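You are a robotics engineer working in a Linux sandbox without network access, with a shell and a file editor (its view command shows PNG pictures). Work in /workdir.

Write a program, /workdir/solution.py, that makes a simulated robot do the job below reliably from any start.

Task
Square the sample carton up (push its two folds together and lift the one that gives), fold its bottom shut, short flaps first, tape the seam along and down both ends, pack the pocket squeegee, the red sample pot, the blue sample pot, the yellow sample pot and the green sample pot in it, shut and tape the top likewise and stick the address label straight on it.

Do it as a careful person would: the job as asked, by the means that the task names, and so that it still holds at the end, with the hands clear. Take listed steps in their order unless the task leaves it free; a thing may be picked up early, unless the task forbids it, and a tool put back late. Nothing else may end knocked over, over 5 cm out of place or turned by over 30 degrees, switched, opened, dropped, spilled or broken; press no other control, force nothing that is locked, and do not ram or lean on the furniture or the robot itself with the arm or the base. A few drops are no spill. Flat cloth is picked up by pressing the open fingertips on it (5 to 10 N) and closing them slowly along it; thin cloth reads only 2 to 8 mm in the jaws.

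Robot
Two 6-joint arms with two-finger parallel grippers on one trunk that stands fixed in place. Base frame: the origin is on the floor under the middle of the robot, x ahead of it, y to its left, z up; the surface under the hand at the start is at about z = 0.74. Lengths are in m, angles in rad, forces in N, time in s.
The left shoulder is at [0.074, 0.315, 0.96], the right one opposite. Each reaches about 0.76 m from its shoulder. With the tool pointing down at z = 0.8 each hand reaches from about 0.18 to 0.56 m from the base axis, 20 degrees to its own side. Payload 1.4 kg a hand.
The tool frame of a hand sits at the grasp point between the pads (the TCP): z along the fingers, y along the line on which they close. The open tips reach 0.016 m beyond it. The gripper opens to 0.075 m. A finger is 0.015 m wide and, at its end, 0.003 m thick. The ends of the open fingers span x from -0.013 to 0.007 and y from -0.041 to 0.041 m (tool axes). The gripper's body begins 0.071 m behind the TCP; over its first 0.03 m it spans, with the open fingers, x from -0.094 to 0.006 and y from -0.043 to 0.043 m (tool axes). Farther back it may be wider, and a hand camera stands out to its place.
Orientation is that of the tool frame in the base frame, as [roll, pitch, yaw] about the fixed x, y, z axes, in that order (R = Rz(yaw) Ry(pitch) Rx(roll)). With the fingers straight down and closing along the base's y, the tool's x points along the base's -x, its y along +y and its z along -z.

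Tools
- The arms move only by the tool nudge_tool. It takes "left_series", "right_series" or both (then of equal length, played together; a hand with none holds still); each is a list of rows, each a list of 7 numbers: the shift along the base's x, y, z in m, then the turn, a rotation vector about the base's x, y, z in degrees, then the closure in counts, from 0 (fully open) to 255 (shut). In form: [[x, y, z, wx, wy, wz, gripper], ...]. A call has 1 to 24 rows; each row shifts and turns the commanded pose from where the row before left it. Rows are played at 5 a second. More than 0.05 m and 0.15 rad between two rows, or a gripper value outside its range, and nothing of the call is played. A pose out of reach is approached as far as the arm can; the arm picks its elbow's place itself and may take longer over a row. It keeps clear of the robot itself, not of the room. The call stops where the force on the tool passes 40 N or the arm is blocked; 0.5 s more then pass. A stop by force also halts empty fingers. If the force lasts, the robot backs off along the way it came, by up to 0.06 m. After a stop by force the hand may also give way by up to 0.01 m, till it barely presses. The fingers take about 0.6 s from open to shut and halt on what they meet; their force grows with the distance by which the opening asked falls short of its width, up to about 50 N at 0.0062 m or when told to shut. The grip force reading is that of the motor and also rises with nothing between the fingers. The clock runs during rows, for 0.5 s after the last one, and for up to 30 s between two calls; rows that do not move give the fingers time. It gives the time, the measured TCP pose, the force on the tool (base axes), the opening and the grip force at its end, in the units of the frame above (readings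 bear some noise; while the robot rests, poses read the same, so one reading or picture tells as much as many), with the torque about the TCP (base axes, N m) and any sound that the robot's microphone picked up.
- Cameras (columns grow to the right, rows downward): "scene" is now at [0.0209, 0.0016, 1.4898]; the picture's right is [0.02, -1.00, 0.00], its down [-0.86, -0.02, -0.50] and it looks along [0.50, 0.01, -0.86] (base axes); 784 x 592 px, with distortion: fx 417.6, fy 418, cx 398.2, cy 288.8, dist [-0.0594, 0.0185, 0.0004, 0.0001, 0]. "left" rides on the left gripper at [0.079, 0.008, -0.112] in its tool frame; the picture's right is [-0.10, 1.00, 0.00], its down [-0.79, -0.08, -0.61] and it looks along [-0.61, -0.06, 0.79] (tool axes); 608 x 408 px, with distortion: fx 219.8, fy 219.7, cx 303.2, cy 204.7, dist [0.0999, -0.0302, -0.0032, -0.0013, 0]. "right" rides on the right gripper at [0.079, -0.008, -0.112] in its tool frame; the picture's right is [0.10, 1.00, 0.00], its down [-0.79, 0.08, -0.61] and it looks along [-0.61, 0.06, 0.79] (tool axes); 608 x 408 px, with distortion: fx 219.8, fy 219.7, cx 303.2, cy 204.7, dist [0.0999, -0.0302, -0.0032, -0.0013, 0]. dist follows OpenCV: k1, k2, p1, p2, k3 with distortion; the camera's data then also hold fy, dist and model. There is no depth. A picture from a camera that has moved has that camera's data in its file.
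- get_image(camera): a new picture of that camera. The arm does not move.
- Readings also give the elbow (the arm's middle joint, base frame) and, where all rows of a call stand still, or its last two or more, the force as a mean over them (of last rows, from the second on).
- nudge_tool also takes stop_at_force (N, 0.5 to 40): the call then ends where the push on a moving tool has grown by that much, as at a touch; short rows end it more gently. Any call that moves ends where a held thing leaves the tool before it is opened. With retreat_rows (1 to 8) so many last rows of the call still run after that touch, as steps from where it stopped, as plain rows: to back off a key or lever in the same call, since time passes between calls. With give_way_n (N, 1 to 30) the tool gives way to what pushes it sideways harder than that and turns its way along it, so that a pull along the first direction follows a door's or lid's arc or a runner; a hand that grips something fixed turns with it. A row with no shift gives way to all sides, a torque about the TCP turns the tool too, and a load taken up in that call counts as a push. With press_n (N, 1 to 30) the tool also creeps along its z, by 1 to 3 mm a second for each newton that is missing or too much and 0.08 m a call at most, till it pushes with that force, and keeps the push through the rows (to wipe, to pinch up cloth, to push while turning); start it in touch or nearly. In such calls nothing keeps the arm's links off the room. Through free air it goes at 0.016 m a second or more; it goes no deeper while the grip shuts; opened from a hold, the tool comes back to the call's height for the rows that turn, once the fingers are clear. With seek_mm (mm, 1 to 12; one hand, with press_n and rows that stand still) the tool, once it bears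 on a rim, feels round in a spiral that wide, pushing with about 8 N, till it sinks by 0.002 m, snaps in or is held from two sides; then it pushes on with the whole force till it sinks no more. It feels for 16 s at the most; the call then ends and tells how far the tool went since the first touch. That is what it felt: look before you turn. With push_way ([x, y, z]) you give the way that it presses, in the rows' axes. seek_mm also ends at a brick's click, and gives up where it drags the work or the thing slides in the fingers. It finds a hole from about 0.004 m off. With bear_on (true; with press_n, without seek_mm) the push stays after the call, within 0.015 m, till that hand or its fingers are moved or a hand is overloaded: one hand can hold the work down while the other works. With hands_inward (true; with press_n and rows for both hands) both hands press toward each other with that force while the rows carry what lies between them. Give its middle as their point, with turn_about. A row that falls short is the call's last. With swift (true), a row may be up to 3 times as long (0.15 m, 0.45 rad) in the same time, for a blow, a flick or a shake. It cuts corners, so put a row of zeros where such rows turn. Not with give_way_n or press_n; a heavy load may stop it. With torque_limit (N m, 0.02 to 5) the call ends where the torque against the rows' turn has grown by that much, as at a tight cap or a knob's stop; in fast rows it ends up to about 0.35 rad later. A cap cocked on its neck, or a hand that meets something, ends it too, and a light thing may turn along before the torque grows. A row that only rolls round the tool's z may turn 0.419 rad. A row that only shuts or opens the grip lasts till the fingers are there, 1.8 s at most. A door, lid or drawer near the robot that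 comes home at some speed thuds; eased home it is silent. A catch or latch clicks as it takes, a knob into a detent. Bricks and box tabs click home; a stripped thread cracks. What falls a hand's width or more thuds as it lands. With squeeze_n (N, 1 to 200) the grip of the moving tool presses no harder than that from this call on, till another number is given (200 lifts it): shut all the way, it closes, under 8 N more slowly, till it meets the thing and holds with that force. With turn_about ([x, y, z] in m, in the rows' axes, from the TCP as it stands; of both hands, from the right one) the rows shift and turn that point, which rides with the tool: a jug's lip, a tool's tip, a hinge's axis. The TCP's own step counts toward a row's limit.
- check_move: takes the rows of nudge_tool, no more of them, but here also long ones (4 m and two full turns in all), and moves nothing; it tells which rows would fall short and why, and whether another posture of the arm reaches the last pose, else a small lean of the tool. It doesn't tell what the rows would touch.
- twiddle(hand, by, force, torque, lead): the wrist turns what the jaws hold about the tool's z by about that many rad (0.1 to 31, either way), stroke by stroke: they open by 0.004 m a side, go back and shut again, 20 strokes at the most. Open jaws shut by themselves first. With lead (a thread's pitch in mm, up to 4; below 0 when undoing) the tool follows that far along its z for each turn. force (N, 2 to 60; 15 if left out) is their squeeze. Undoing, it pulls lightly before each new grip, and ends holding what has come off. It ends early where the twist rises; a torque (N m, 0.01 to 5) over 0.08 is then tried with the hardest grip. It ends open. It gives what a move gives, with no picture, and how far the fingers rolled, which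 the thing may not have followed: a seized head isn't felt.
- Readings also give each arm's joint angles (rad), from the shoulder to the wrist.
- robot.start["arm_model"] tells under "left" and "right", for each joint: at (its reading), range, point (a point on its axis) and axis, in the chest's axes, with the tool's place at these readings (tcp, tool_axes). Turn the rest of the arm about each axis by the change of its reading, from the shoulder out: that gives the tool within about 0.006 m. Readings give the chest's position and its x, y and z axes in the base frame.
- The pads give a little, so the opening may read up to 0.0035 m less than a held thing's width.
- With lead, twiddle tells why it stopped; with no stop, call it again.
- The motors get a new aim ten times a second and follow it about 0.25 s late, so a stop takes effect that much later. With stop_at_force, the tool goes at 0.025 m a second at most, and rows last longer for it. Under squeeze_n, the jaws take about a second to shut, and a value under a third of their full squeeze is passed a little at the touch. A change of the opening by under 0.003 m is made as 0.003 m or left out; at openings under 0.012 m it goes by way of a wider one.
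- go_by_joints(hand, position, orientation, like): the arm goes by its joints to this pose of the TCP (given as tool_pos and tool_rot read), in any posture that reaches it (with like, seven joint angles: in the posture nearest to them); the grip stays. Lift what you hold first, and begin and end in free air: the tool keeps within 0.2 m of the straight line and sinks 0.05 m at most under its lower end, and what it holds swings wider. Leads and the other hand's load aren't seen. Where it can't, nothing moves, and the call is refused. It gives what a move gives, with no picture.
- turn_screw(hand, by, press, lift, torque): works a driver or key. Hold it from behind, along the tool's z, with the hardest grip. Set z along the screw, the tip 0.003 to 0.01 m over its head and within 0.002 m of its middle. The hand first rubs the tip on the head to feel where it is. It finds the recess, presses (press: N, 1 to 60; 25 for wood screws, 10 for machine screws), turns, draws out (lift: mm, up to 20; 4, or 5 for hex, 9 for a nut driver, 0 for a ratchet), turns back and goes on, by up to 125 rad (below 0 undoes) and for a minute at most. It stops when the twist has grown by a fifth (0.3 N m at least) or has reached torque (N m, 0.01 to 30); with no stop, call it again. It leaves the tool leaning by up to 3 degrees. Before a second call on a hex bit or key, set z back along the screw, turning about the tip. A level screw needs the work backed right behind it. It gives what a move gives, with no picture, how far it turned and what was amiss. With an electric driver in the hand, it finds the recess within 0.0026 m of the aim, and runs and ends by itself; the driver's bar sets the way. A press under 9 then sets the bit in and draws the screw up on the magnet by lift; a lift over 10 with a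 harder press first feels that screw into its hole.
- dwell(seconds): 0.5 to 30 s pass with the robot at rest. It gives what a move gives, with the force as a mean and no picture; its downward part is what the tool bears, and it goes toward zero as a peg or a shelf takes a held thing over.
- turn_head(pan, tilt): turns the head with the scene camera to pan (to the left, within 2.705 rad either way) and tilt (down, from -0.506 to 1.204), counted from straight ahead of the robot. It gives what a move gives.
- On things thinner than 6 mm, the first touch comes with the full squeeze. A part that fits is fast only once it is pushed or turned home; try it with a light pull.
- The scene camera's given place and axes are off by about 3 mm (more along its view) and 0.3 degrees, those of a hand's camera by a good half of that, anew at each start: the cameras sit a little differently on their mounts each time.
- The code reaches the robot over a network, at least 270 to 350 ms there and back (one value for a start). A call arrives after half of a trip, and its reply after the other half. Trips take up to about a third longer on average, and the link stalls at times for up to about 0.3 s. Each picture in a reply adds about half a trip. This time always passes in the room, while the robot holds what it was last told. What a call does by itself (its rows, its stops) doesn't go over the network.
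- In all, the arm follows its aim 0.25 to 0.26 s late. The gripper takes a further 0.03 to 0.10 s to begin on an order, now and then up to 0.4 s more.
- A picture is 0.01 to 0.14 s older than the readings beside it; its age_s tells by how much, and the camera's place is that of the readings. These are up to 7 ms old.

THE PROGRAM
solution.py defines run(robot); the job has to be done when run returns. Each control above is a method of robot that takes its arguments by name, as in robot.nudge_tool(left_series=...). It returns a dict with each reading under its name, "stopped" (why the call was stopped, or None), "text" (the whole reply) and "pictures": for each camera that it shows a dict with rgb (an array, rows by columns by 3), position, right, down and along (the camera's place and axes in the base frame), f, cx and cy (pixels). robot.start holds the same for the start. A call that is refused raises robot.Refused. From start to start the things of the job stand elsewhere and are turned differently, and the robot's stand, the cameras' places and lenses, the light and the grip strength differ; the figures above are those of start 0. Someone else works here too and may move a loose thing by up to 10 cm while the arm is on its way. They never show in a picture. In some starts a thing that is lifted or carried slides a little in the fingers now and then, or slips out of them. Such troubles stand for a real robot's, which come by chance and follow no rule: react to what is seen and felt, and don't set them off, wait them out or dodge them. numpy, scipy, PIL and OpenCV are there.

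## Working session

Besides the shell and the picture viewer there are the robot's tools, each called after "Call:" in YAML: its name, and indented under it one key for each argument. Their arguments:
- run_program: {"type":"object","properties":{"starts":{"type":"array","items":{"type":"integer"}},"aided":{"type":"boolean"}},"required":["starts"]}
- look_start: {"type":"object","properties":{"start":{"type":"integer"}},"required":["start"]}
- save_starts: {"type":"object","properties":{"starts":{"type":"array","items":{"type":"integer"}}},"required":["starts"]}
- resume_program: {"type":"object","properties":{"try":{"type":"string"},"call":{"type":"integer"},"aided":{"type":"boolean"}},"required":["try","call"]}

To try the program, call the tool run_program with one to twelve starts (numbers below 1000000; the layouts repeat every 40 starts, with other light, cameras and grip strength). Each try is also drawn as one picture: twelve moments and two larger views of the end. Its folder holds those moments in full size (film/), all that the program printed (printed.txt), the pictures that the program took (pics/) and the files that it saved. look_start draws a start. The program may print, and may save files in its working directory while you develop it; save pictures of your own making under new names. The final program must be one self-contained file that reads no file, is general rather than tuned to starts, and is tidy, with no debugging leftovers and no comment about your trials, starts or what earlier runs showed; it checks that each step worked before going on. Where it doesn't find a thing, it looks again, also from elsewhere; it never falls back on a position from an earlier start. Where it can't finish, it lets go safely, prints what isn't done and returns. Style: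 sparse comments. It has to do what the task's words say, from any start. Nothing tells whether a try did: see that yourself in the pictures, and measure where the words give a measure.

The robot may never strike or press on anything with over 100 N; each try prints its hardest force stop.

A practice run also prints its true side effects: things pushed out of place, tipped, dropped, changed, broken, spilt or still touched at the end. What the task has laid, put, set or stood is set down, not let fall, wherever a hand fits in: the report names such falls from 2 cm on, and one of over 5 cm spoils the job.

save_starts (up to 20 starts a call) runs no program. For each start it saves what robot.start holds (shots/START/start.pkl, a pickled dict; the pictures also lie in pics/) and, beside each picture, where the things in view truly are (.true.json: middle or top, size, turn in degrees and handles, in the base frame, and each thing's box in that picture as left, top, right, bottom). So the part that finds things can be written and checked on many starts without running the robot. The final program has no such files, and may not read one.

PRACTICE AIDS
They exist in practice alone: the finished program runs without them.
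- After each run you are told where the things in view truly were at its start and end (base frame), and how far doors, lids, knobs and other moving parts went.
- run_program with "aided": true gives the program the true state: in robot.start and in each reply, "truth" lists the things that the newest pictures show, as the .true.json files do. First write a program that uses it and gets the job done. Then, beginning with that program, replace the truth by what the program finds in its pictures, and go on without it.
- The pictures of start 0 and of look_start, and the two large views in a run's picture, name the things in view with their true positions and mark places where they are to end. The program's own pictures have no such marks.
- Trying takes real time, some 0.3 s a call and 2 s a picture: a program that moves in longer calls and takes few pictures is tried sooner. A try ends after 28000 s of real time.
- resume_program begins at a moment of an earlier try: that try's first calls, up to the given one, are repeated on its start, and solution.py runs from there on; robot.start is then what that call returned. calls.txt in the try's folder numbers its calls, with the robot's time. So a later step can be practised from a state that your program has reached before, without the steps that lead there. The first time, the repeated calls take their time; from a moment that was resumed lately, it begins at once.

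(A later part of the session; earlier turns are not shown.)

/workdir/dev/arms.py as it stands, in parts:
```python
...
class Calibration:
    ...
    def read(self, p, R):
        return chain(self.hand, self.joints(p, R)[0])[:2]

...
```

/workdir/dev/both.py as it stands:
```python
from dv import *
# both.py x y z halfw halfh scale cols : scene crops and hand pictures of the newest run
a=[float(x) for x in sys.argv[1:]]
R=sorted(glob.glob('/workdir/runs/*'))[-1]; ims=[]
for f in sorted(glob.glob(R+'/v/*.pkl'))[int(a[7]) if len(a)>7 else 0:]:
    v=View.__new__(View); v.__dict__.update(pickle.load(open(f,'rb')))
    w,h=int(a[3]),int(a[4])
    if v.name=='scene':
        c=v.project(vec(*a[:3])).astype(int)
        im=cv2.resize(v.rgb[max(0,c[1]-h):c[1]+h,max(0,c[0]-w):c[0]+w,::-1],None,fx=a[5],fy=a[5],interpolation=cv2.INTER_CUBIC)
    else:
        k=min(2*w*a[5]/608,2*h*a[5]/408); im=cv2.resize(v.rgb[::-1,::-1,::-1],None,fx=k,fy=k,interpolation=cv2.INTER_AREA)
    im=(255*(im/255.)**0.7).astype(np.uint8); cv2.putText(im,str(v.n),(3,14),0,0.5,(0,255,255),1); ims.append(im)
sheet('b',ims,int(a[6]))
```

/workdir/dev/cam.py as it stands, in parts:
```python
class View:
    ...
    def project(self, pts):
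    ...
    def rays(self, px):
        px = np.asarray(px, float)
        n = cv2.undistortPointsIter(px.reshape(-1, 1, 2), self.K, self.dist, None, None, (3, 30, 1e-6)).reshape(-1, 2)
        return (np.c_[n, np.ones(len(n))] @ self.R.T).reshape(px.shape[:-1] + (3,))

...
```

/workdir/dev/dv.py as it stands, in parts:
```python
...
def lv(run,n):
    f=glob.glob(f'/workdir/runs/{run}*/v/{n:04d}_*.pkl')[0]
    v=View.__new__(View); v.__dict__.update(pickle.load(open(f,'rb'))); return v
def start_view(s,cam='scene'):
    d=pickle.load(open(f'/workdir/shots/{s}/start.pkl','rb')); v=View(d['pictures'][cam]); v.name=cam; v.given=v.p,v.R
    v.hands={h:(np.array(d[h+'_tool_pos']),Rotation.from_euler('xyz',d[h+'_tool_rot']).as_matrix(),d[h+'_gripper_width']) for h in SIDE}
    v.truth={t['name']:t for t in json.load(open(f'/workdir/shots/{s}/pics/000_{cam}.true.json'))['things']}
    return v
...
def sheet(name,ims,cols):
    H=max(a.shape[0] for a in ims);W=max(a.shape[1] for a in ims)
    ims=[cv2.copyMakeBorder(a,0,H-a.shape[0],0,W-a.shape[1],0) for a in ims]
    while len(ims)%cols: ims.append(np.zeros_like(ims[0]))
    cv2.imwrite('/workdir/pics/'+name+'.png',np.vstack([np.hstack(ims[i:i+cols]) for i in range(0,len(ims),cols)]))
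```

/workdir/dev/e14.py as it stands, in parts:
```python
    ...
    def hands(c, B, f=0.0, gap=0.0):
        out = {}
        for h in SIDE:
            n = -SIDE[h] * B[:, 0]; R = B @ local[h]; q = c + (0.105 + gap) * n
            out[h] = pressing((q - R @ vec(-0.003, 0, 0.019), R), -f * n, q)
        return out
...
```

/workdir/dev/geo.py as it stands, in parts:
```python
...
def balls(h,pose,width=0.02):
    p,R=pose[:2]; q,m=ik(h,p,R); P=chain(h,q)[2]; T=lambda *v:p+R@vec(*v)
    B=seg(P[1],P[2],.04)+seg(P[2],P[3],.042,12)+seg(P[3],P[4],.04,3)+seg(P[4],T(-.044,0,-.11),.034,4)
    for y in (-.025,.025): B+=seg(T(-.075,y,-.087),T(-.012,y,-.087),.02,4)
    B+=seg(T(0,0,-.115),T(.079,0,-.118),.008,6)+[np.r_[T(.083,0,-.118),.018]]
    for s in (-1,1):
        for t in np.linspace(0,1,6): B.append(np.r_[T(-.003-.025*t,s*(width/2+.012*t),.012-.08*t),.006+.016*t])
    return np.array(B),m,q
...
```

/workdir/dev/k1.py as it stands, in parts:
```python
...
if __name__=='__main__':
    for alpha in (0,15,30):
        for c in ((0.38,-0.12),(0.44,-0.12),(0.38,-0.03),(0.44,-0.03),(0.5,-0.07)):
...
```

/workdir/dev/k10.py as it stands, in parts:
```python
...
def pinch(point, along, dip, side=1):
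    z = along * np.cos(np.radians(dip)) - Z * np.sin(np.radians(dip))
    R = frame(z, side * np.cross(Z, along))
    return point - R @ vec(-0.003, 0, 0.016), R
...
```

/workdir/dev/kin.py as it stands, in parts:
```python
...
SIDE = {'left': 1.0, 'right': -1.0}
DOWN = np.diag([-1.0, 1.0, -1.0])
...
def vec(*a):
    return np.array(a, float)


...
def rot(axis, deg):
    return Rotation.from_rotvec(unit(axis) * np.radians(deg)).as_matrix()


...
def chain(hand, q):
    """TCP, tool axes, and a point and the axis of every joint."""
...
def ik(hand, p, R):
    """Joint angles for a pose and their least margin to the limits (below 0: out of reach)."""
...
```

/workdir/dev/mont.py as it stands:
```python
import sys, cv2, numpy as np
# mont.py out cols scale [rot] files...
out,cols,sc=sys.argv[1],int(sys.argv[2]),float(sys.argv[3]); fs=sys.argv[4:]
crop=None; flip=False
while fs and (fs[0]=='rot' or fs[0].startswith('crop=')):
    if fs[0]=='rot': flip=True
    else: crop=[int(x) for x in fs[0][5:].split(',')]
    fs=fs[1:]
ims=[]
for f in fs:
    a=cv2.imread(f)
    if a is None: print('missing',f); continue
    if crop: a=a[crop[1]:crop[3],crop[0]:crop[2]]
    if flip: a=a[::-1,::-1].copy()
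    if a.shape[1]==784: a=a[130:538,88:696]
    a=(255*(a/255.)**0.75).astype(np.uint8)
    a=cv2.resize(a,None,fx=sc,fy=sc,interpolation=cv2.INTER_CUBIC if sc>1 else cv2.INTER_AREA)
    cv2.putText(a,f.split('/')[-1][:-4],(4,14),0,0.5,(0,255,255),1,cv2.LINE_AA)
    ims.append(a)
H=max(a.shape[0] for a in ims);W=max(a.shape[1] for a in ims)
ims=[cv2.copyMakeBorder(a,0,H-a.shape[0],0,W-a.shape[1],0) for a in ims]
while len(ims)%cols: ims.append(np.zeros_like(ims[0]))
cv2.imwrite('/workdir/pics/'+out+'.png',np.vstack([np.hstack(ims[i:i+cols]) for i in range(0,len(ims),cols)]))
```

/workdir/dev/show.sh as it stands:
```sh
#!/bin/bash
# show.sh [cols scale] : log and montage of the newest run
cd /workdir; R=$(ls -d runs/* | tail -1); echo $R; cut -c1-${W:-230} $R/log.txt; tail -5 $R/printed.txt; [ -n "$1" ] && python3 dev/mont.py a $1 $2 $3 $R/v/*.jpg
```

Call:
resume_program:
  try: "041_start16"
  call: 273
  aided: true

```text
start 16: the program ran to its end; ended at 631 s after 24 calls; force stops 0; side effects: none; picture: runs/043_start16/film.png
truly, at the start (base frame, m): sample carton middle [0.407, -0.03, 0.742], turned -85.0 degrees; pocket squeegee middle [0.456, 0.258, 0.755], turned 105.0 degrees; sample carton inside top [0.363, -0.034, 0.818], turned -85.0 degrees; red sample pot middle [0.387, 0.2, 0.765], turned 90.0 degrees; blue sample pot middle [0.37, 0.285, 0.765], turned 99.0 degrees; yellow sample pot middle [0.304, 0.183, 0.765], turned 108.0 degrees; green sample pot middle [0.287, 0.268, 0.765], turned 117.0 degrees; address label middle [0.483, -0.394, 0.815], turned -91.0 degrees; sample carton front bottom flap middle [0.319, -0.038, 0.742], turned to 0.0 degrees (shut 90.0, open 0.0); sample carton left bottom flap middle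 [0.32, -0.007, 0.748], turned to 0.0 degrees (shut 90.0, open 0.0); sample carton back bottom flap middle [0.331, -0.187, 0.751], turned to 0.0 degrees (shut 90.0, open 0.0); goods tray middle [0.379, 0.243, 0.746], turned 102.0 degrees; sample carton left wall middle [0.405, 0.0, 0.748], turned to 2.0 degrees (shut 90.0, open 0.0); sample carton back wall middle [0.419, -0.18, 0.751], turned to 178.0 degrees (shut 90.0, open 0.0); sample carton left top flap middle [0.49, 0.006, 0.748], turned to 0.0 degrees (shut 90.0, open 0.0); sample carton front top flap middle [0.496, -0.023, 0.742], turned to 0.0 degrees (shut 90.0, open 0.0)
truly, at the end (base frame, m): sample carton middle [0.428, -0.061, 0.895], turned -82.0 degrees; pocket squeegee middle [0.456, 0.258, 0.755], turned 105.0 degrees; red sample pot middle [0.387, 0.2, 0.765], turned 90.0 degrees; blue sample pot middle [0.37, 0.285, 0.765], turned 99.0 degrees; yellow sample pot middle [0.304, 0.183, 0.765], turned 108.0 degrees; green sample pot middle [0.287, 0.268, 0.765], turned 117.0 degrees; address label middle [0.483, -0.394, 0.815], turned -91.0 degrees; label feeder middle [0.509, -0.394, 0.777], turned -91.0 degrees; sample carton right top flap middle [0.36, -0.18, 0.819], turned to -0.4 degrees (shut 90.0, open 0.0); sample carton right wall middle [0.444, -0.168, 0.819], turned to 88.8 degrees (shut 90.0, open 0.0); red tape gun middle [0.405, -0.547, 0.769], turned 15.0 degrees; sample carton front top flap middle [0.34, -0.074, 0.894], turned to 1.4 degrees (shut 90.0, open 0.0); sample carton front bottom flap middle [0.478, -0.053, 0.857], turned to 90.3 degrees (shut 90.0, open 0.0); sample carton back top flap middle [0.341, -0.077, 0.742], turned to 1.1 degrees (shut 90.0, open 0.0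); sample carton back bottom flap middle [0.479, -0.056, 0.78], turned to 90.3 degrees (shut 90.0, open 0.0); goods tray middle [0.379, 0.243, 0.746], turned 102.0 degrees
truly, parts that move: sample carton front bottom flap turns from 90 (shut) to 0 (open) degrees: 0 at the start, 0 to 90.4 on the way, 90.3 at the end; sample carton left bottom flap turns from 90 (shut) to 0 (open) degrees: 0 at the start, 0 to 0 on the way, 0 at the end; sample carton back bottom flap turns from 90 (shut) to 0 (open) degrees: 0 at the start, 0 to 90.3 on the way, 90.3 at the end; sample carton left wall turns from 90 (shut) to 0 (open) degrees: 2 at the start, 2 to 2 on the way, 2 at the end; sample carton back wall turns from 90 (shut) to 0 (open) degrees: 178 at the start, 91.2 to 178 on the way, 91.2 at the end; sample carton left top flap turns from 90 (shut) to 0 (open) degrees: 0 at the start, 0 to 0 on the way, 0 at the end; sample carton front top flap turns from 90 (shut) to 0 (open) degrees: 0 at the start, 0 to 1.4 on the way, 1.4 at the end; sample carton right top flap turns from 90 (shut) to 0 (open) degrees: -0 at the start, -1.1 to 1.3 on the way, -0.4 at the end
```

```bash
cd /workdir/dev; ./show.sh; python3 both.py 0.44 -0.37 0.85 110 75 1.8 4
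```

```text
runs/043_start16
  #276 nudge_tool ['the right wrist leant on something, up to 18 N', 'stopped in row 4 (right hand): the arm was blocked (hand on something outside); the commanded pose is now the measured one']
#276 t=607.6 before | r [ 454. -342.  867.] lag [0. 0. 0.] [0. 0. 0.] F [ 1. -0. -1.] w 29.5
    [([0.483, -0.394, 0.815], -91.0, 0, [0.814, 0.816]), ([0.509, -0.394, 0.777], -91.0, 0, [0.74, 0.815])]
  #279 nudge_tool ['the right wrist leant on something, up to 22 N']
  #280 nudge_tool ['the right wrist leant on something, up to 30 N', 'stopped in row 1 (right hand): the arm was blocked (hand on something outside); the commanded pose is now the measured one']
#280 t=612.3 at | r [ 455. -351.  854.] lag [0. 0. 0.] [0. 0. 0.] F [-1. -1. -1.] w 29.5
    [([0.483, -0.394, 0.815], -91.0, 0, [0.814, 0.816]), ([0.509, -0.394, 0.777], -91.0, 0, [0.74, 0.815])]
  #283 nudge_tool 
#283 t=615.2 shut | r [ 449. -355.  848.] lag [-6. -4. -7.] [-0.6  2.3 -0.8] F [-0. -0.  0.] w 0.0
    [([0.483, -0.394, 0.815], -91.0, 0, [0.814, 0.816]), ([0.509, -0.394, 0.777], -91.0, 0, [0.74, 0.815])]
KEEP pinched at call 285 t=615.2
  #286 nudge_tool 
#286 t=619.0 pull 0.012 | r [ 418. -366.  824.] lag [ 1. -2.  1.] [-0.2  0.  -0.8] F [-0. -1. -2.] w 0.0
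    [([0.483, -0.394, 0.815], -91.0, 0, [0.814, 0.816]), ([0.509, -0.394, 0.777], -91.0, 0, [0.74, 0.815])]
  #288 nudge_tool 
#288 t=621.2 pull 0.03 | r [ 395. -367.  826.] lag [-5. -3. -6.] [-0.7  1.9 -1. ] F [ 2. -2. -5.] w 0.0
    [([0.483, -0.394, 0.815], -91.0, 0, [0.814, 0.816]), ([0.509, -0.394, 0.777], -91.0, 0, [0.74, 0.815])]
  #290 nudge_tool 
#290 t=623.8 pull 0.045 | r [ 380. -367.  853.] lag [-5. -4. -7.] [-0.7  2.  -1. ] F [ 2. -1. -1.] w 0.0
    [([0.483, -0.394, 0.815], -91.0, 0, [0.814, 0.816]), ([0.509, -0.394, 0.777], -91.0, 0, [0.74, 0.815])]
  #292 nudge_tool 
#292 t=626.6 pull 0.045 | r [ 377. -367.  894.] lag [-7. -4. -7.] [-0.9  2.3 -1. ] F [ 0. -3. -5.] w 0.0
    [([0.483, -0.394, 0.815], -91.0, 0, [0.814, 0.816]), ([0.509, -0.394, 0.777], -91.0, 0, [0.74, 0.815])]
  #295 nudge_tool 
#295 t=629.8 up | r [ 378. -367.  974.] lag [-7. -3. -7.] [-0.9  2.1 -1. ] F [-0. -2. -1.] w 0.0
    [([0.483, -0.394, 0.815], -91.0, 0, [0.814, 0.816]), ([0.509, -0.394, 0.777], -91.0, 0, [0.74, 0.815])]
KEEP peeled at call 297 t=629.8
```

View /workdir/pics/b.png

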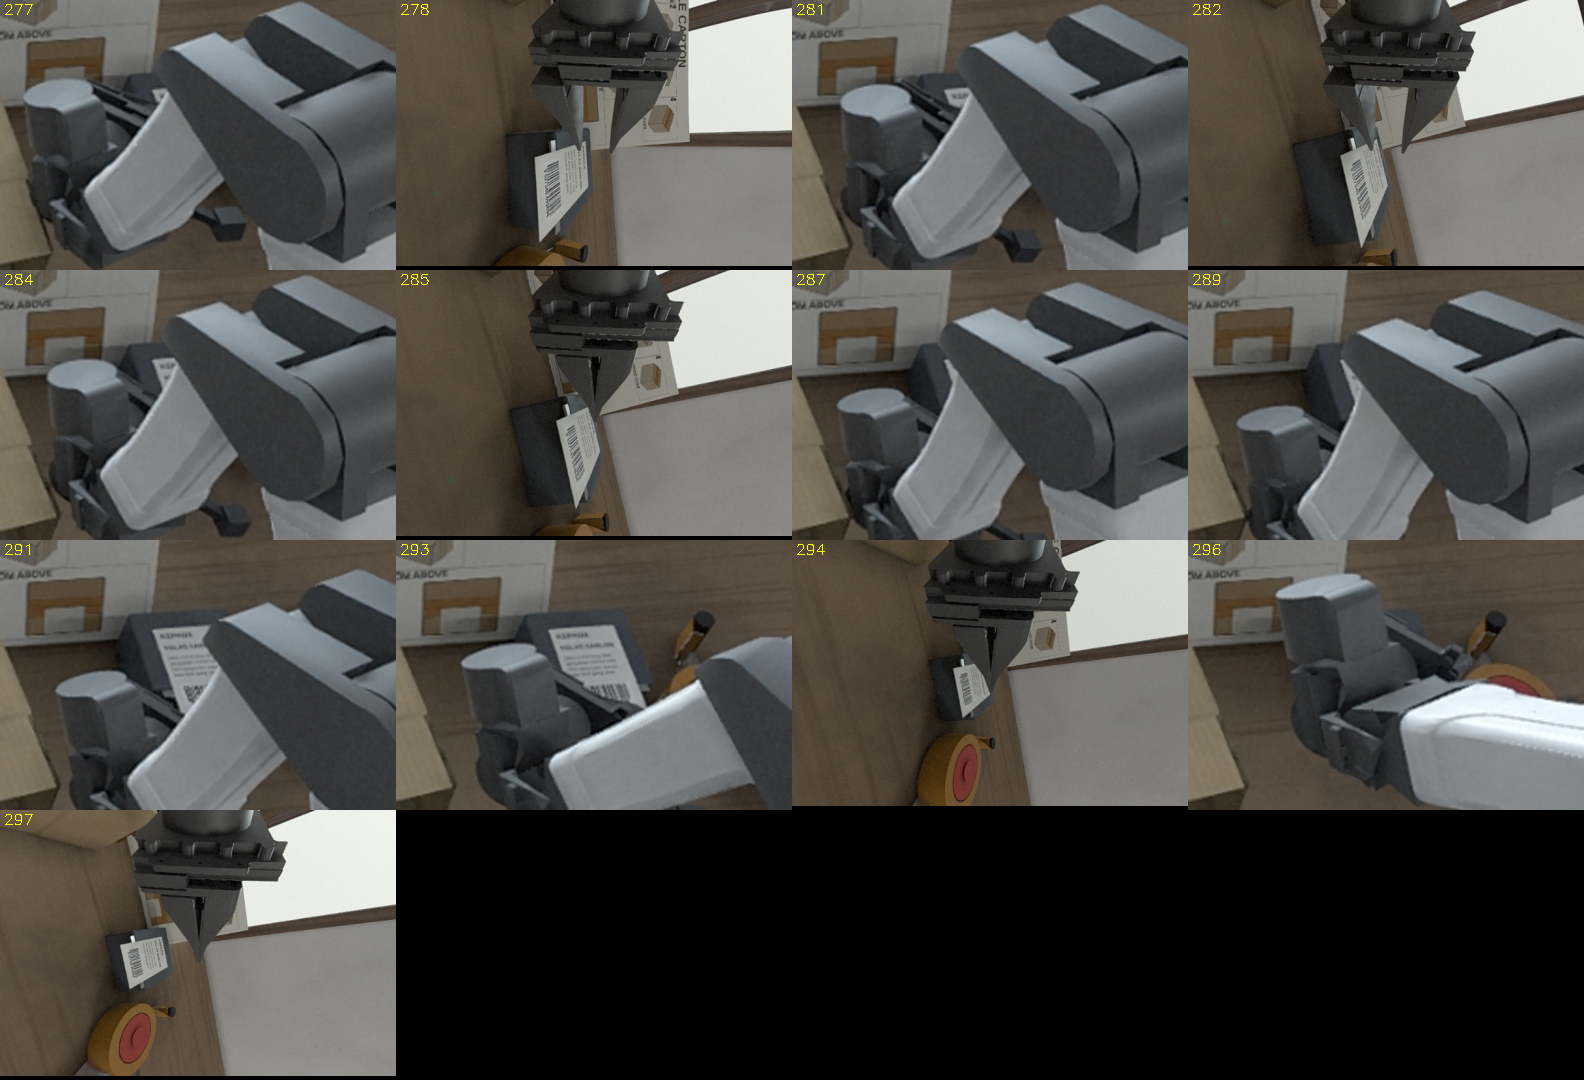

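```bash
cd /workdir/dev
cat > ov.py <<'E'
from geo import *
ims=[]
for run,n in (('039',174),('039',221),('043',293),('042',296)):
    v=lv(run,n); k=2
    im=cv2.resize((255*(v.rgb[...,::-1]/255.)**0.6).astype(np.uint8),None,fx=k,fy=k,interpolation=cv2.INTER_CUBIC)
    P=[]
    for h,(p,R,w) in v.hands.items():
        if p[1]*SIDE[h]>0.5: continue
        B=balls(h,(p,R),w)[0]; P.append(v.project(p+R@vec(-.04,0,-.12)))
        for b in B[8:]:
            c=v.project(b[:3]); d=(b[:3]-v.p)@v.R[:,2]
            cv2.circle(im,tuple((c*k).astype(int)),int(b[3]*417/d*k),(0,255,0),1,cv2.LINE_AA)
    c=(np.mean(P,0)*k).astype(int); x0=max(0,min(c[0]-390,1568-780)); y0=max(0,c[1]-260)
    ims.append(im[y0:y0+520,x0:x0+780])
sheet('a',ims,2)
E
python3 ov.py
```

```text
(no output)
```

View /workdir/pics/a.png

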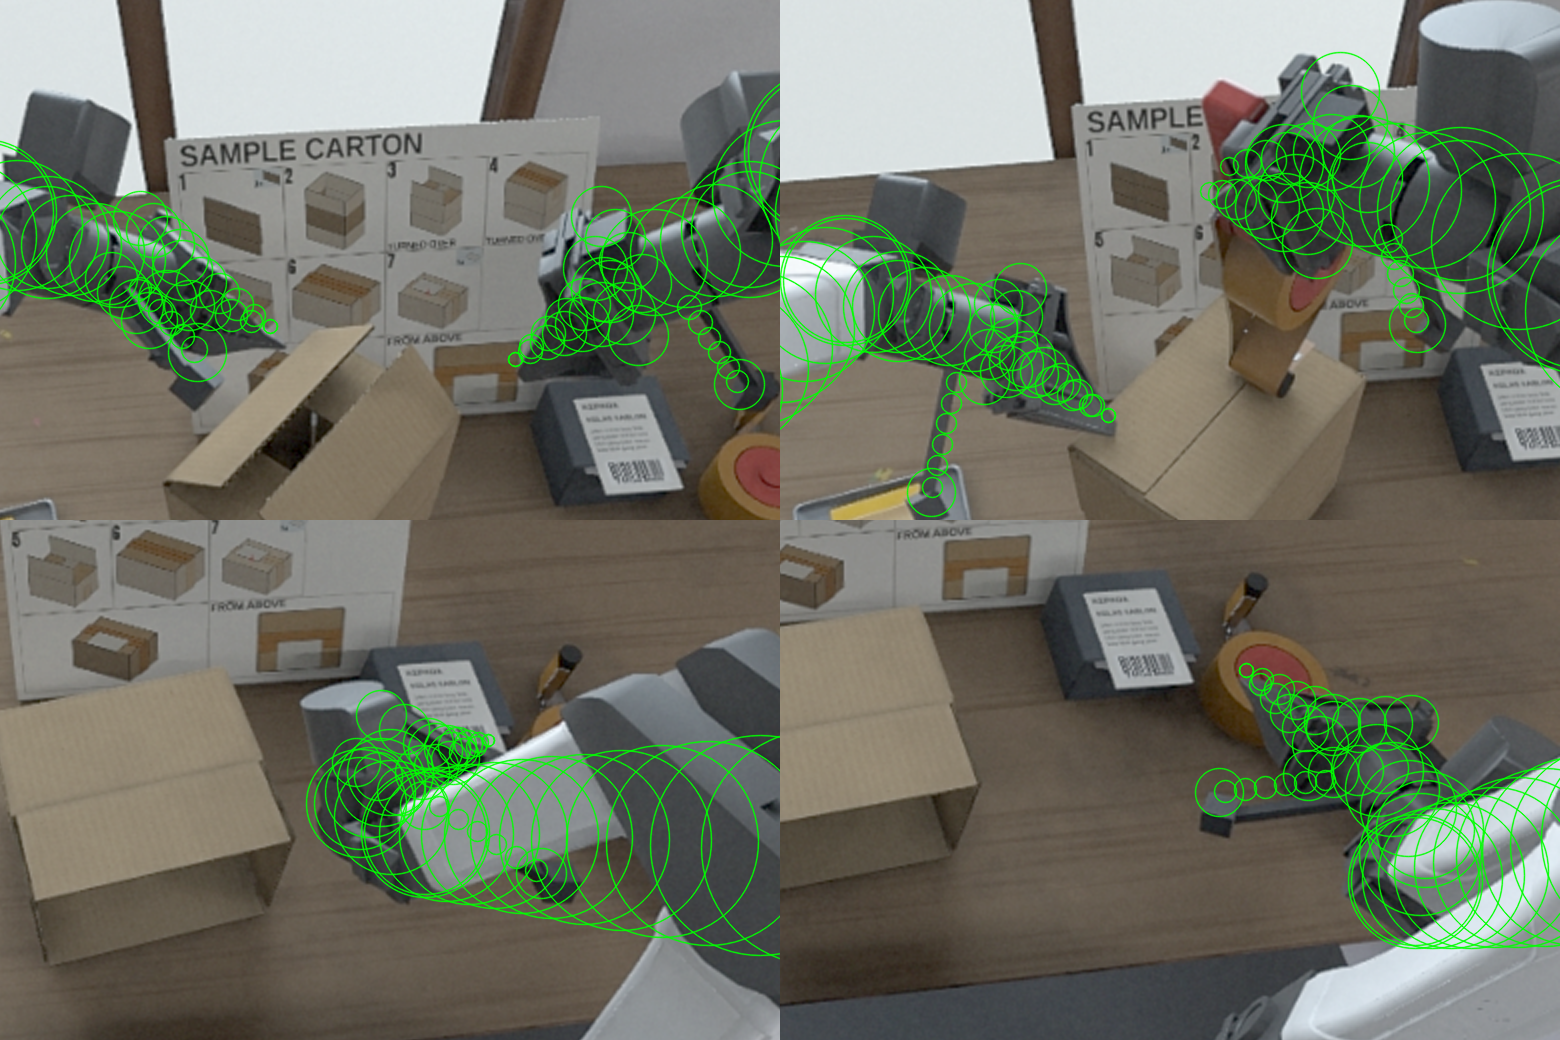

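```bash
cd /workdir/dev; python3 - <<'E'
from dv import *
ims=[]
for run,n in (('040',262),('042',288)):
    v=lv(run,n); print(v.hands['right'][2])
    im=v.rgb[::-1,::-1,::-1][0:260,140:500]; k=2.5
    im=cv2.resize((255*(im/255.)**0.55).astype(np.uint8),None,fx=k,fy=k,interpolation=cv2.INTER_CUBIC)
    ims.append(im)
sheet('a',ims,2)
E
```

```text
0.0696
0.0
```

View /workdir/pics/a.png

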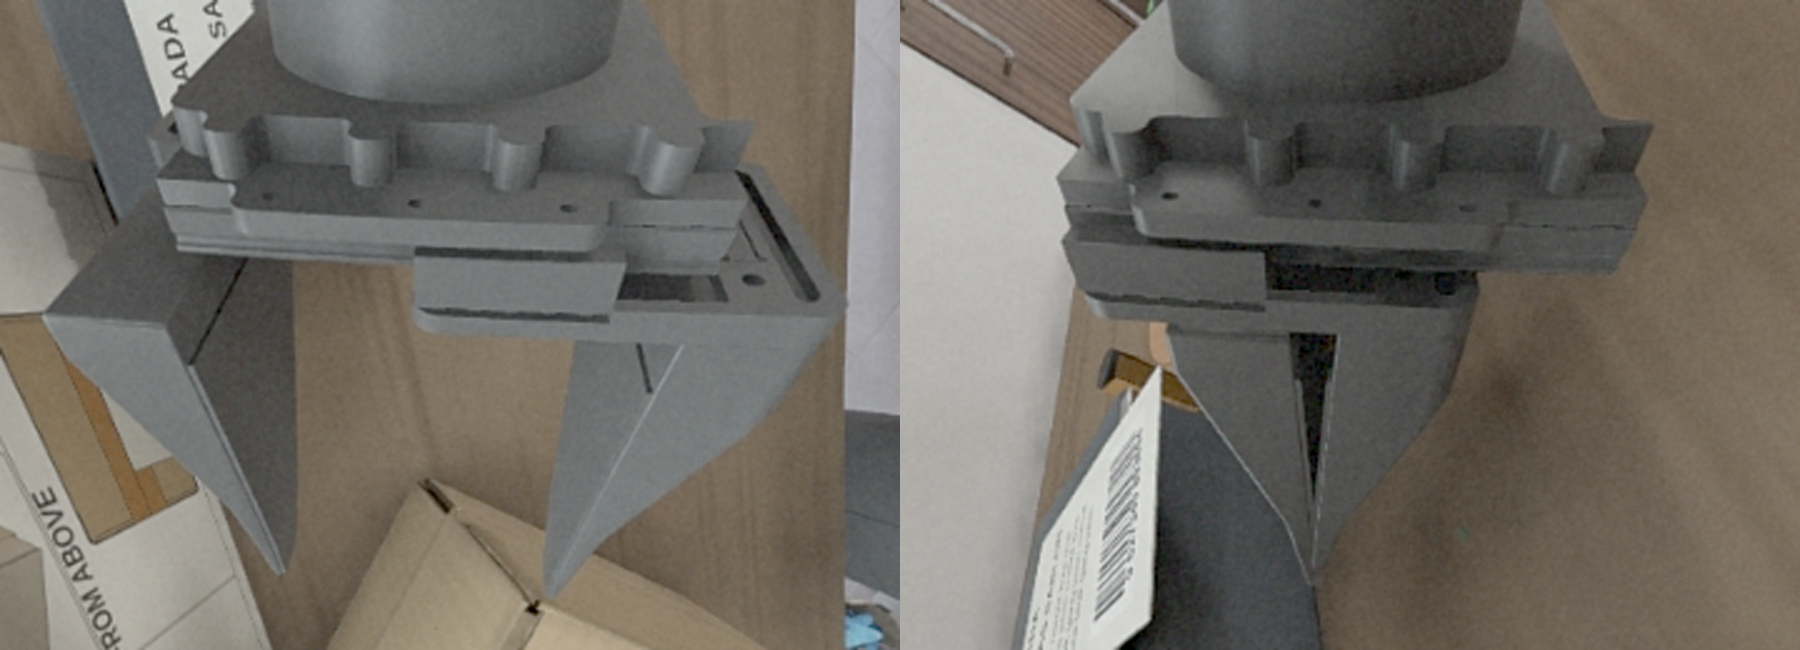

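```bash
cd /workdir/dev; python3 - <<'E'
from dv import *
def back(v,px,axis,val):
    p,R=v.reading; cp,cR=v.given
    v.p,v.R=R.T@(cp-p),R.T@cR
    px=np.array(px,float)/2.5+vec(140,0); px=vec(607,407)-px
    d=v.rays(px); return ((v.p+d*((val-v.p[axis])/d[:,axis:axis+1]))*1000).round(1)
v=lv('040',262)
print(back(v,[(550,595),(600,545),(745,430),(822,343),(845,300),(683,345),(283,572),(245,515),(100,385),(45,318),(165,330),(190,365)],0,0.007))
print('inner face'); print(back(v,[(293,260),(296,400),(295,480),(290,540),(283,572),(250,258)],1,0.0352)); print(back(v,[(572,342),(555,450),(545,560),(550,595)],1,-0.0352))
v=lv('042',288)
print(back(v,[(413,583),(385,520),(270,375),(266,325),(440,520),(550,395),(575,310),(577,275),(390,333),(437,333)],0,0.007))
E
```

```text
[[  7.  -36.7  11.9]
 [  7.  -42.7 -11.8]
 [  7.  -55.7 -47.5]
 [  7.  -57.7 -64.2]
 [  7.  -56.8 -70.6]
 [  7.  -40.3 -63.1]
 [  7.   32.2  12. ]
 [  7.   36.4 -12.4]
 [  7.   53.1 -48.1]
 [  7.   55.6 -60.9]
 [  7.   37.2 -60.5]
 [  7.   35.5 -54. ]]
inner face
[[-56.   35.2 -38. ]
 [-36.4  35.2  -8.6]
 [-21.9  35.2   9. ]
 [ -8.   35.2  19.5]
 [  1.7  35.2  21.3]
 [-28.4  35.2 -53.2]]
[[-35.8 -35.2 -32.7]
 [-22.  -35.2 -10.6]
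 [ -1.  -35.2   8.2]
 [ 10.6 -35.2   5.5]]
[[  7.   -2.4  13.7]
 [  7.    4.1 -13.2]
 [  7.   22.1 -52.1]
 [  7.   20.7 -61.8]
 [  7.   -8.2 -14.9]
 [  7.  -24.5 -51.7]
 [  7.  -24.7 -67.1]
 [  7.  -23.7 -72.2]
 [  7.    1.6 -61.8]
 [  7.   -5.6 -62.3]]
```

```bash
cd /workdir/dev
cat > room.py <<'E'


def beads(a, b, radius, count):
    return [np.r_[vec(*a) + t * (vec(*b) - vec(*a)), radius] for t in np.linspace(0, 1, count)]


def finger_beads():
    z = np.linspace(0.0145, -0.068, 9)
    thick = np.interp(z, (-0.05, -0.012, 0.016), (0.022, 0.006, 0.003))
    back = np.interp(z, (-0.068, -0.038, -0.009, 0.016), (-0.075, -0.056, -0.033, -0.013))
    return np.array([b for z, t, x in zip(z, thick, back) for b in beads((0.007 - t / 2, t / 2, z), (x + t / 2, t / 2, z), t / 2, 4)])


FINGER = finger_beads()
PALM = np.array([b for y in (-0.028, 0, 0.028) for b in beads((-0.009, y, -0.086), (-0.079, y, -0.086), 0.016, 4)]
                + beads((-0.044, 0, -0.115), (-0.044, 0, -0.166), 0.032, 3)
                + beads((-0.01, 0, -0.135), (0.07, 0, -0.122), 0.007, 6) + [(0.083, 0, -0.117, 0.019)])


def hand_beads(pose, width):
    """Balls (x, y, z, radius) that cover a hand."""
    finger = FINGER + vec(0, width / 2, 0, 0)
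    local = np.r_[finger, finger * vec(1, -1, 1, 1), PALM]
    return np.c_[pose[0] + local[:, :3] @ pose[1].T, local[:, 3]]


def arm_beads(h, pose, width=0.0):
    _, _, P, axes = chain(h, ik(h, *pose[:2])[0])
    return np.r_[hand_beads(pose, width), beads(P[2], P[3], 0.042, 9), beads(P[3], P[4], 0.04, 3),
                 beads(P[4], P[4] + 0.075 * SIDE[h] * axes[4], 0.036, 3)]


def block(centre, R, half, rounding=0.0):
    return np.asarray(centre, float), R, np.asarray(half, float) - rounding, rounding


def clearance(balls, blocks):
    least = 1.0
    for centre, R, half, rounding in blocks:
        d = abs((balls[:, :3] - centre) @ R) - half
        least = min(least, (np.linalg.norm(np.maximum(d, 0), axis=1) + np.minimum(d.max(1), 0) - rounding - balls[:, 3]).min())
    return least


def between(a, b):
    return (np.linalg.norm(a[:, None, :3] - b[None, :, :3], axis=2) - a[:, None, 3] - b[None, :, 3]).min()
E
cat > k11.py <<'E'
from geo import *
exec(open('room.py').read())
from scipy.optimize import minimize
def open_box(c,u,flare):
    C=np.column_stack([u,np.cross(Z,u),Z]); out=[]
    for n,d,half in ((u,.107,.0765),(-u,.107,.0765),(C[:,1],.0765,.107),(-C[:,1],.0765,.107)):
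        t=np.cross(Z,n); out.append(block(c+n*d+.792*Z,np.column_stack([n,t,Z]),(.002,half,.051)))
        F=rot(t,flare)@np.column_stack([n,t,Z]); out.append(block(c+n*d+.843*Z+.0375*F[:,2],F,(.002,half,.0375)))
    return out,C
def pot_gap(B,pots):
    g=1
    for p in pots:
        d=np.c_[np.linalg.norm(B[:,:2]-p[:2],axis=1)-.027,B[:,2]-.79]
        g=min(g,(np.linalg.norm(np.maximum(d,0),axis=1)+np.minimum(d.max(1),0)-B[:,3]).min())
    return g
def pose_of(x,P):
    yaw,pitch,roll=x; Rz=rot(Z,yaw); Rp=Rz@rot(X,roll); R=Rp@rot(Y,-pitch)@DOWN
    centre=P+Z*(.75+.021*np.cos(np.radians(roll))+.027*abs(np.sin(np.radians(roll))))
    return centre+Rp@vec(0,0,.004)-R@vec(-.003,0,.013),R
rng=np.random.default_rng(0)
for az,c in ((-90,(.40,-.05)),(-70,(.40,-.05)),(-50,(.40,-.05))):
  for flare in (0,35):
    c=vec(*c[:2],0); blocks,C=open_box(c,rot(Z,az)@X,flare)
    for name,slots in (('mid',[(.062,.036),(.062,-.036),(-.062,.036),(-.062,-.036)]),):
        Ps=[c+C@vec(s,w,0) for s,w in slots]; out=f'{az} {flare} {name}'
        for i,P in enumerate(Ps):
            def f(x):
                pose=pose_of(x,P); m=ik('left',*pose)[1]; B=arm_beads('left',pose,.061)
                return -min(clearance(B,blocks),pot_gap(B,Ps[:i])+.003,.02)+max(0,.15-m)*.1+max(0,abs(x[2])-22)*.01+abs(x[2])*2e-5
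            X0=np.c_[rng.uniform(-170,80,400),rng.uniform(-30,50,400),rng.uniform(-22,22,400)]
            X0=X0[np.argsort([f(x) for x in X0])[:4]]
            r=min((minimize(f,x,method='Nelder-Mead',options=dict(maxfev=200,initial_simplex=np.r_[[x],x+8*np.eye(3)])) for x in X0),key=lambda r:r.fun)
            out+=f' | {-r.fun*1000:4.0f} {r.x.round()}'
        print(out,flush=True)
E
time python3 k11.py
```

```text
-90 0 mid |    8 [-77.  36.  19.] |    6 [-97.  32. -14.] |   -1 [-100.   -3.    9.] |   -1 [-4. 15.  9.]
-90 35 mid |   10 [-62.  49.  22.] |   11 [ 35. -16. -14.] |   11 [-146.  -15.  -12.] |    9 [-30. -12.   6.]
-70 0 mid |    8 [-57.  36.  19.] |    6 [-75.  32. -19.] |    1 [-156.  -11.   -9.] |   -1 [16. 15.  9.]
-70 35 mid |   10 [-42.  50.  22.] |   11 [ 55. -16. -14.] |   11 [-125.  -15.  -11.] |   10 [ -9. -12.   7.]
-50 0 mid |    8 [-37.  36.  19.] |    6 [-55.  34. -19.] |   -1 [-60.  -3.  11.] |    0 [ 19. -12.   9.]
-50 35 mid |   10 [-22.  50.  22.] |    9 [ 66. -14. -11.] |   11 [-104.  -14.   -8.] |   10 [ 10. -13.   9.]
real	0m17.812s
user	0m16.259s
sys	0m0.091s
```

```bash
cd /workdir/dev; python3 - <<'E'
s=open('k11.py').read()
s=s.replace("F=rot(t,flare)@","F=rot(t,flare*(d>.1))@").replace("Z*(.75+","Z*(.753+").replace("Rp@vec(0,0,.004)","Rp@vec(0,0,.008)")
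s=s.replace("((-90,(.40,-.05)),(-70,(.40,-.05)),(-50,(.40,-.05)))","((-90,(.40,-.05)),(-55,(.42,-.08)))").replace("(0,35)","(0,15,30)")
s=s.replace("(('mid',[(.062,.036),(.062,-.036),(-.062,.036),(-.062,-.036)]),)","(('mid',[(.062,.032),(.062,-.032),(-.06,.032),(-.06,-.032)]),('far',[(.072,.034),(.072,-.034),(.012,.034),(.012,-.034),(-.045,0)]),('zig',[(.072,.018),(.024,-.018),(-.024,.018),(-.072,-.018)]))")
open('k11.py','w').write(s)
E
time python3 k11.py
```

```text
-90 0 mid |   11 [-71.  39.  13.] |    5 [ 38. -13. -16.] |    4 [-151.  -12.  -14.] |    3 [-38.  -7.  13.]
-90 0 far |   10 [-77.  41.  16.] |    6 [-98.  47. -12.] |    8 [-120.   -1.   14.] |    5 [ 35. -14. -15.] |    0 [-79.  -2.  -7.]
-90 0 zig |   14 [-73.  43.   4.] |    5 [-90.   9.  -1.] |    4 [-123.   -8.    1.] |    4 [-82. -11.   2.]
-90 15 mid |   12 [-79.  33.  18.] |    5 [ 38. -13. -16.] |   10 [-118.  -19.    7.] |    3 [-38.  -7.  13.]
-90 15 far |   10 [-77.  41.  16.] |    6 [-97.  46. -12.] |   11 [-88.   4.  22.] |    6 [-92.  10. -13.] |    8 [-97. -13.   5.]
-90 15 zig |   16 [-92.  32.  13.] |   15 [-76.  10.  -9.] |   13 [-113.   -6.    2.] |    3 [-89. -19.   1.]
-90 30 mid |   12 [-79.  33.  18.] |    5 [ 38. -13. -16.] |   12 [-94. -13.  19.] |    2 [-30.  -1.  15.]
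-90 30 far |   10 [-77.  41.  16.] |    6 [-97.  46. -13.] |   11 [-88.   5.  22.] |    6 [-88.  10. -14.] |   10 [-95.  -6.   4.]
-90 30 zig |   16 [-92.  32.  13.] |   15 [-78.  14. -10.] |   14 [-109.   -1.    5.] |    5 [-65.  -9.   6.]
-55 0 mid |   11 [-30.  40.  11.] |    5 [ 65. -12. -14.] |    4 [-82. -11.  14.] |    3 [34. -7.  8.]
-55 0 far |   10 [-42.  41.  16.] |    6 [-63.  47. -12.] |    3 [-145.   -8.    8.] |    5 [ 66. -13. -14.] |   -1 [-56.   5.  -0.]
-55 0 zig |   14 [-38.  43.   4.] |   -0 [ 64.  -1. -16.] |   -1 [-60.   8.  -2.] |    4 [-33.  -8.  -8.]
-55 15 mid |   12 [-44.  33.  18.] |    5 [ 65. -12. -14.] |    3 [-119.   -8.   -6.] |    1 [-42.  -1. -13.]
-55 15 far |   10 [-42.  41.  16.] |    6 [-63.  46. -12.] |    9 [-81.   5.  17.] |    5 [ 66. -13. -14.] |   -1 [-58.  20.   0.]
-55 15 zig |   16 [-57.  32.  13.] |   10 [-31.  13. -10.] |   -1 [-46.  23.   5.] |    2 [-38.  -1. -14.]
-55 30 mid |   12 [-44.  33.  18.] |    5 [ 65. -12. -15.] |    9 [-87. -10.   6.] |    2 [19. -3.  8.]
-55 30 far |   10 [-42.  40.  16.] |    6 [-63.  47. -12.] |   10 [-57.  11.  22.] |    5 [ 66. -13. -14.] |    3 [-24.   2.   3.]
-55 30 zig |   16 [-57.  32.  13.] |   14 [-39.  14. -10.] |    2 [-33.   9.  10.] |    3 [-38.   2. -15.]
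real	0m54.627s
user	0m51.520s
sys	0m0.120s
```

```bash
cd /workdir/dev; python3 - <<'E'
from dv import *
ims=[]
for s in range(40):
    v=start_view(s,'left'); T=v.truth.get('pocket squeegee')
    if T is None: continue
    l,t,r,b=T['box']; 
    if l<5 or t<5 or r>600 or b>400: continue
    c=np.array([(l+r)//2,(t+b)//2]); x0=int(np.clip(c[0]-75,0,608-150)); y0=int(np.clip(c[1]-60,0,408-120))
    im=cv2.resize(v.rgb[y0:y0+120,x0:x0+150,::-1],None,fx=2.6,fy=2.6,interpolation=cv2.INTER_CUBIC)[::-1,::-1]
    ims.append(((r-l)*(b-t),s,(255*(im/255.)**0.7).astype(np.uint8)))
ims.sort(key=lambda a:-a[0]); print([a[1] for a in ims])
sheet('a',[a[2] for a in ims[:8]],4)
E
```

```text
Traceback (most recent call last):
  File "<stdin>", line 6, in <module>
KeyError: 'box'
```

View /workdir/pics/a.png

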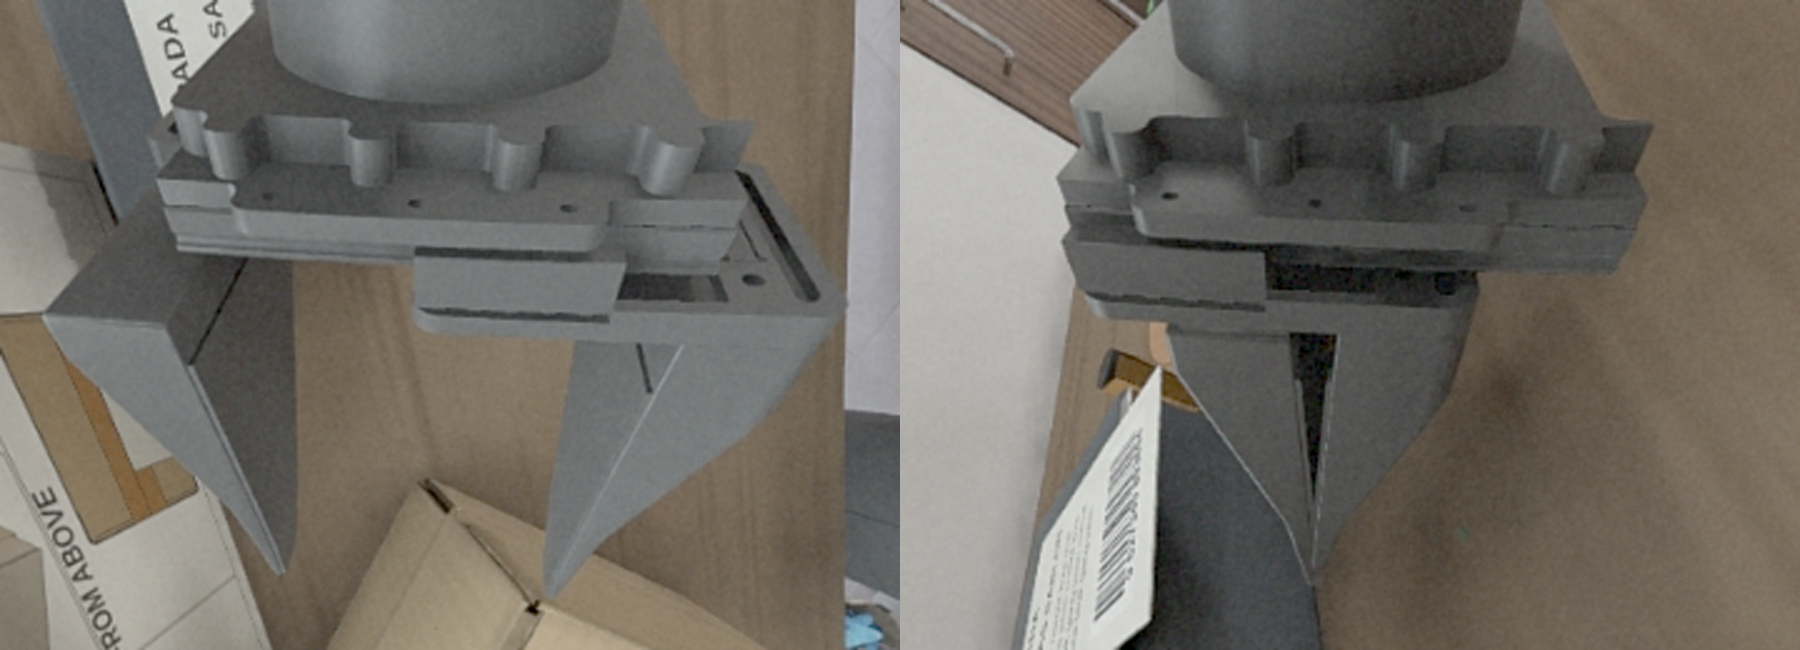

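```bash
cd /workdir/dev; python3 - <<'E'
from dv import *
ims=[]
for s in range(40):
    v=start_view(s,'left'); T=v.truth.get('pocket squeegee')
    if T is None or 'box' not in T: continue
    l,t,r,b=T['box']; 
    if l<5 or t<5 or r>600 or b>400: continue
    c=np.array([(l+r)//2,(t+b)//2]); x0=int(np.clip(c[0]-75,0,608-150)); y0=int(np.clip(c[1]-60,0,408-120))
    im=cv2.resize(v.rgb[y0:y0+120,x0:x0+150,::-1],None,fx=2.6,fy=2.6,interpolation=cv2.INTER_CUBIC)[::-1,::-1]
    ims.append(((r-l)*(b-t),s,(255*(im/255.)**0.7).astype(np.uint8)))
ims.sort(key=lambda a:-a[0]); print([a[1] for a in ims])
sheet('a',[a[2] for a in ims[:8]],4)
E
```

```text
[1, 19, 11, 15, 13, 24, 8, 14, 33, 7, 12, 35, 31, 16, 34, 26, 4, 2, 29, 36, 30, 32, 28, 38, 37, 5, 6, 3, 0, 10, 39, 27, 17, 25, 9, 22]
```

View /workdir/pics/a.png

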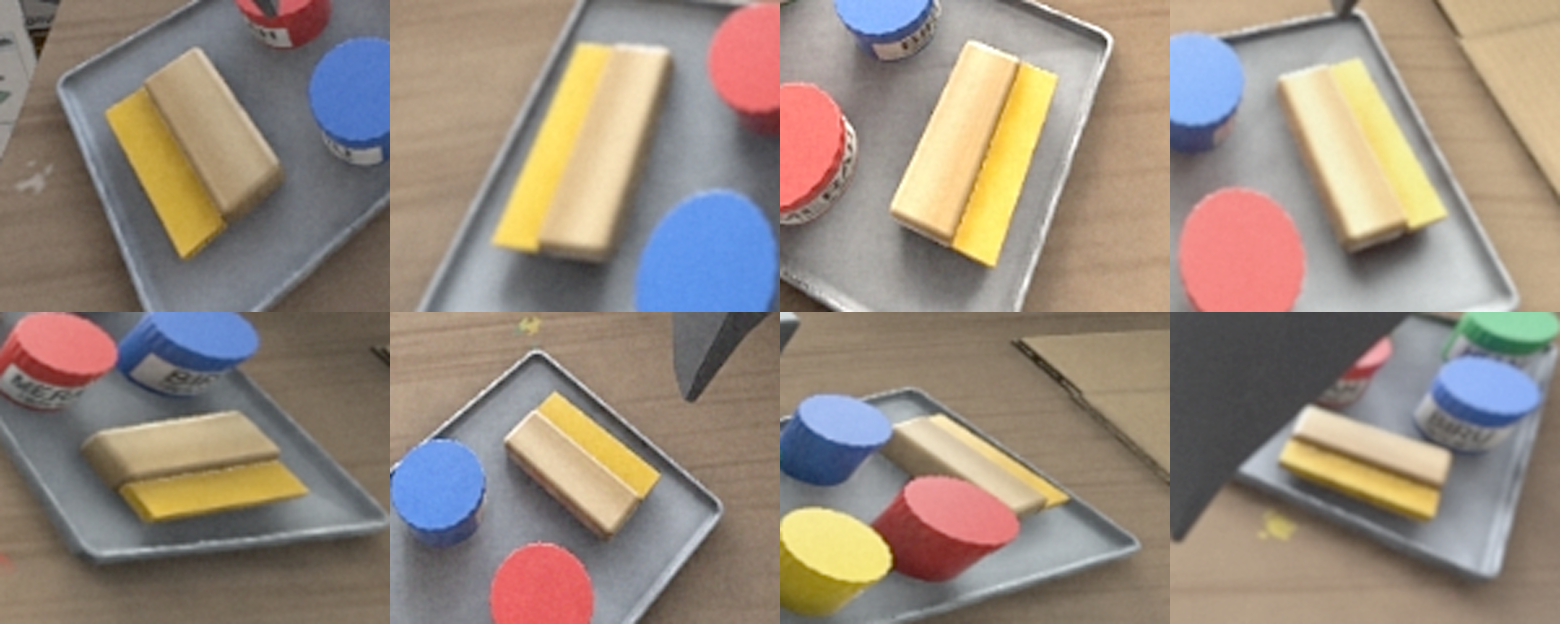

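```bash
cd /workdir/dev
python3 - <<'E'
from geo import *
exec(open('room.py').read()); exec(open('e26.py').read())
blocks=[block((0.42-.035,-0.065,.8185),rot(Z,-84),(.109,.092,.0785)),block((0.509,-.394,.7775),rot(Z,-91),(.06,.059,.0375)),block((.44,-.53,.77),np.eye(3),(.055,.055,.03)),block((0,0,.87),np.eye(3),(.165,.42,.025))]
L = rot(Z, -1) @ X
for off in (0,10,20):
  for dip in (20,25,30):
    A=rot(Z,off)@L; tip = vec(0.483, -0.394, 0.815) - 0.041 * L
    W=[pinch(tip-d*L+z*Z,A,dip) for d,z in ((0,0),(.03,0),(.045,.04),(.045,.16))]
    print(off,dip,[round(ik('right',*p)[1],2) for p in W],[[round(clearance(arm_beads('right',p,.03),[b]),3) for b in blocks] for p in W[:2]])
E
```

```text
0 20 [np.float64(0.07), np.float64(-0.02), np.float64(0.15), np.float64(0.32)] [[np.float64(0.104), np.float64(0.013), np.float64(0.028), np.float64(0.007)], [np.float64(0.104), np.float64(0.036), np.float64(0.043), np.float64(-0.018)]]
0 25 [np.float64(0.3), np.float64(0.23), np.float64(0.19), np.float64(0.4)] [[np.float64(0.104), np.float64(0.014), np.float64(0.031), np.float64(0.022)], [np.float64(0.103), np.float64(0.034), np.float64(0.045), np.float64(0.002)]]
0 30 [np.float64(0.38), np.float64(0.27), np.float64(0.23), np.float64(0.49)] [[np.float64(0.105), np.float64(0.014), np.float64(0.033), np.float64(0.042)], [np.float64(0.103), np.float64(0.033), np.float64(0.046), np.float64(0.023)]]
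10 20 [np.float64(0.27), np.float64(0.22), np.float64(0.27), np.float64(0.43)] [[np.float64(0.126), np.float64(0.012), np.float64(0.014), np.float64(0.021)], [np.float64(0.128), np.float64(0.034), np.float64(0.031), np.float64(-0.003)]]
10 25 [np.float64(0.45), np.float64(0.35), np.float64(0.31), np.float64(0.51)] [[np.float64(0.125), np.float64(0.013), np.float64(0.019), np.float64(0.037)], [np.float64(0.127), np.float64(0.033), np.float64(0.033), np.float64(0.017)]]
10 30 [np.float64(0.48), np.float64(0.38), np.float64(0.35), np.float64(0.59)] [[np.float64(0.125), np.float64(0.014), np.float64(0.024), np.float64(0.056)], [np.float64(0.125), np.float64(0.032), np.float64(0.035), np.float64(0.037)]]
20 20 [np.float64(0.54), np.float64(0.47), np.float64(0.42), np.float64(0.53)] [[np.float64(0.151), np.float64(0.01), np.float64(0.005), np.float64(0.047)], [np.float64(0.155), np.float64(0.033), np.float64(0.018), np.float64(0.025)]]
20 25 [np.float64(0.58), np.float64(0.49), np.float64(0.46), np.float64(0.6)] [[np.float64(0.149), np.float64(0.011), np.float64(0.012), np.float64(0.063)], [np.float64(0.152), np.float64(0.032), np.float64(0.022), np.float64(0.043)]]
20 30 [np.float64(0.62), np.float64(0.53), np.float64(0.5), np.float64(0.67)] [[np.float64(0.147), np.float64(0.012), np.float64(0.018), np.float64(0.081)], [np.float64(0.15), np.float64(0.03), np.float64(0.025), np.float64(0.062)]]
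```

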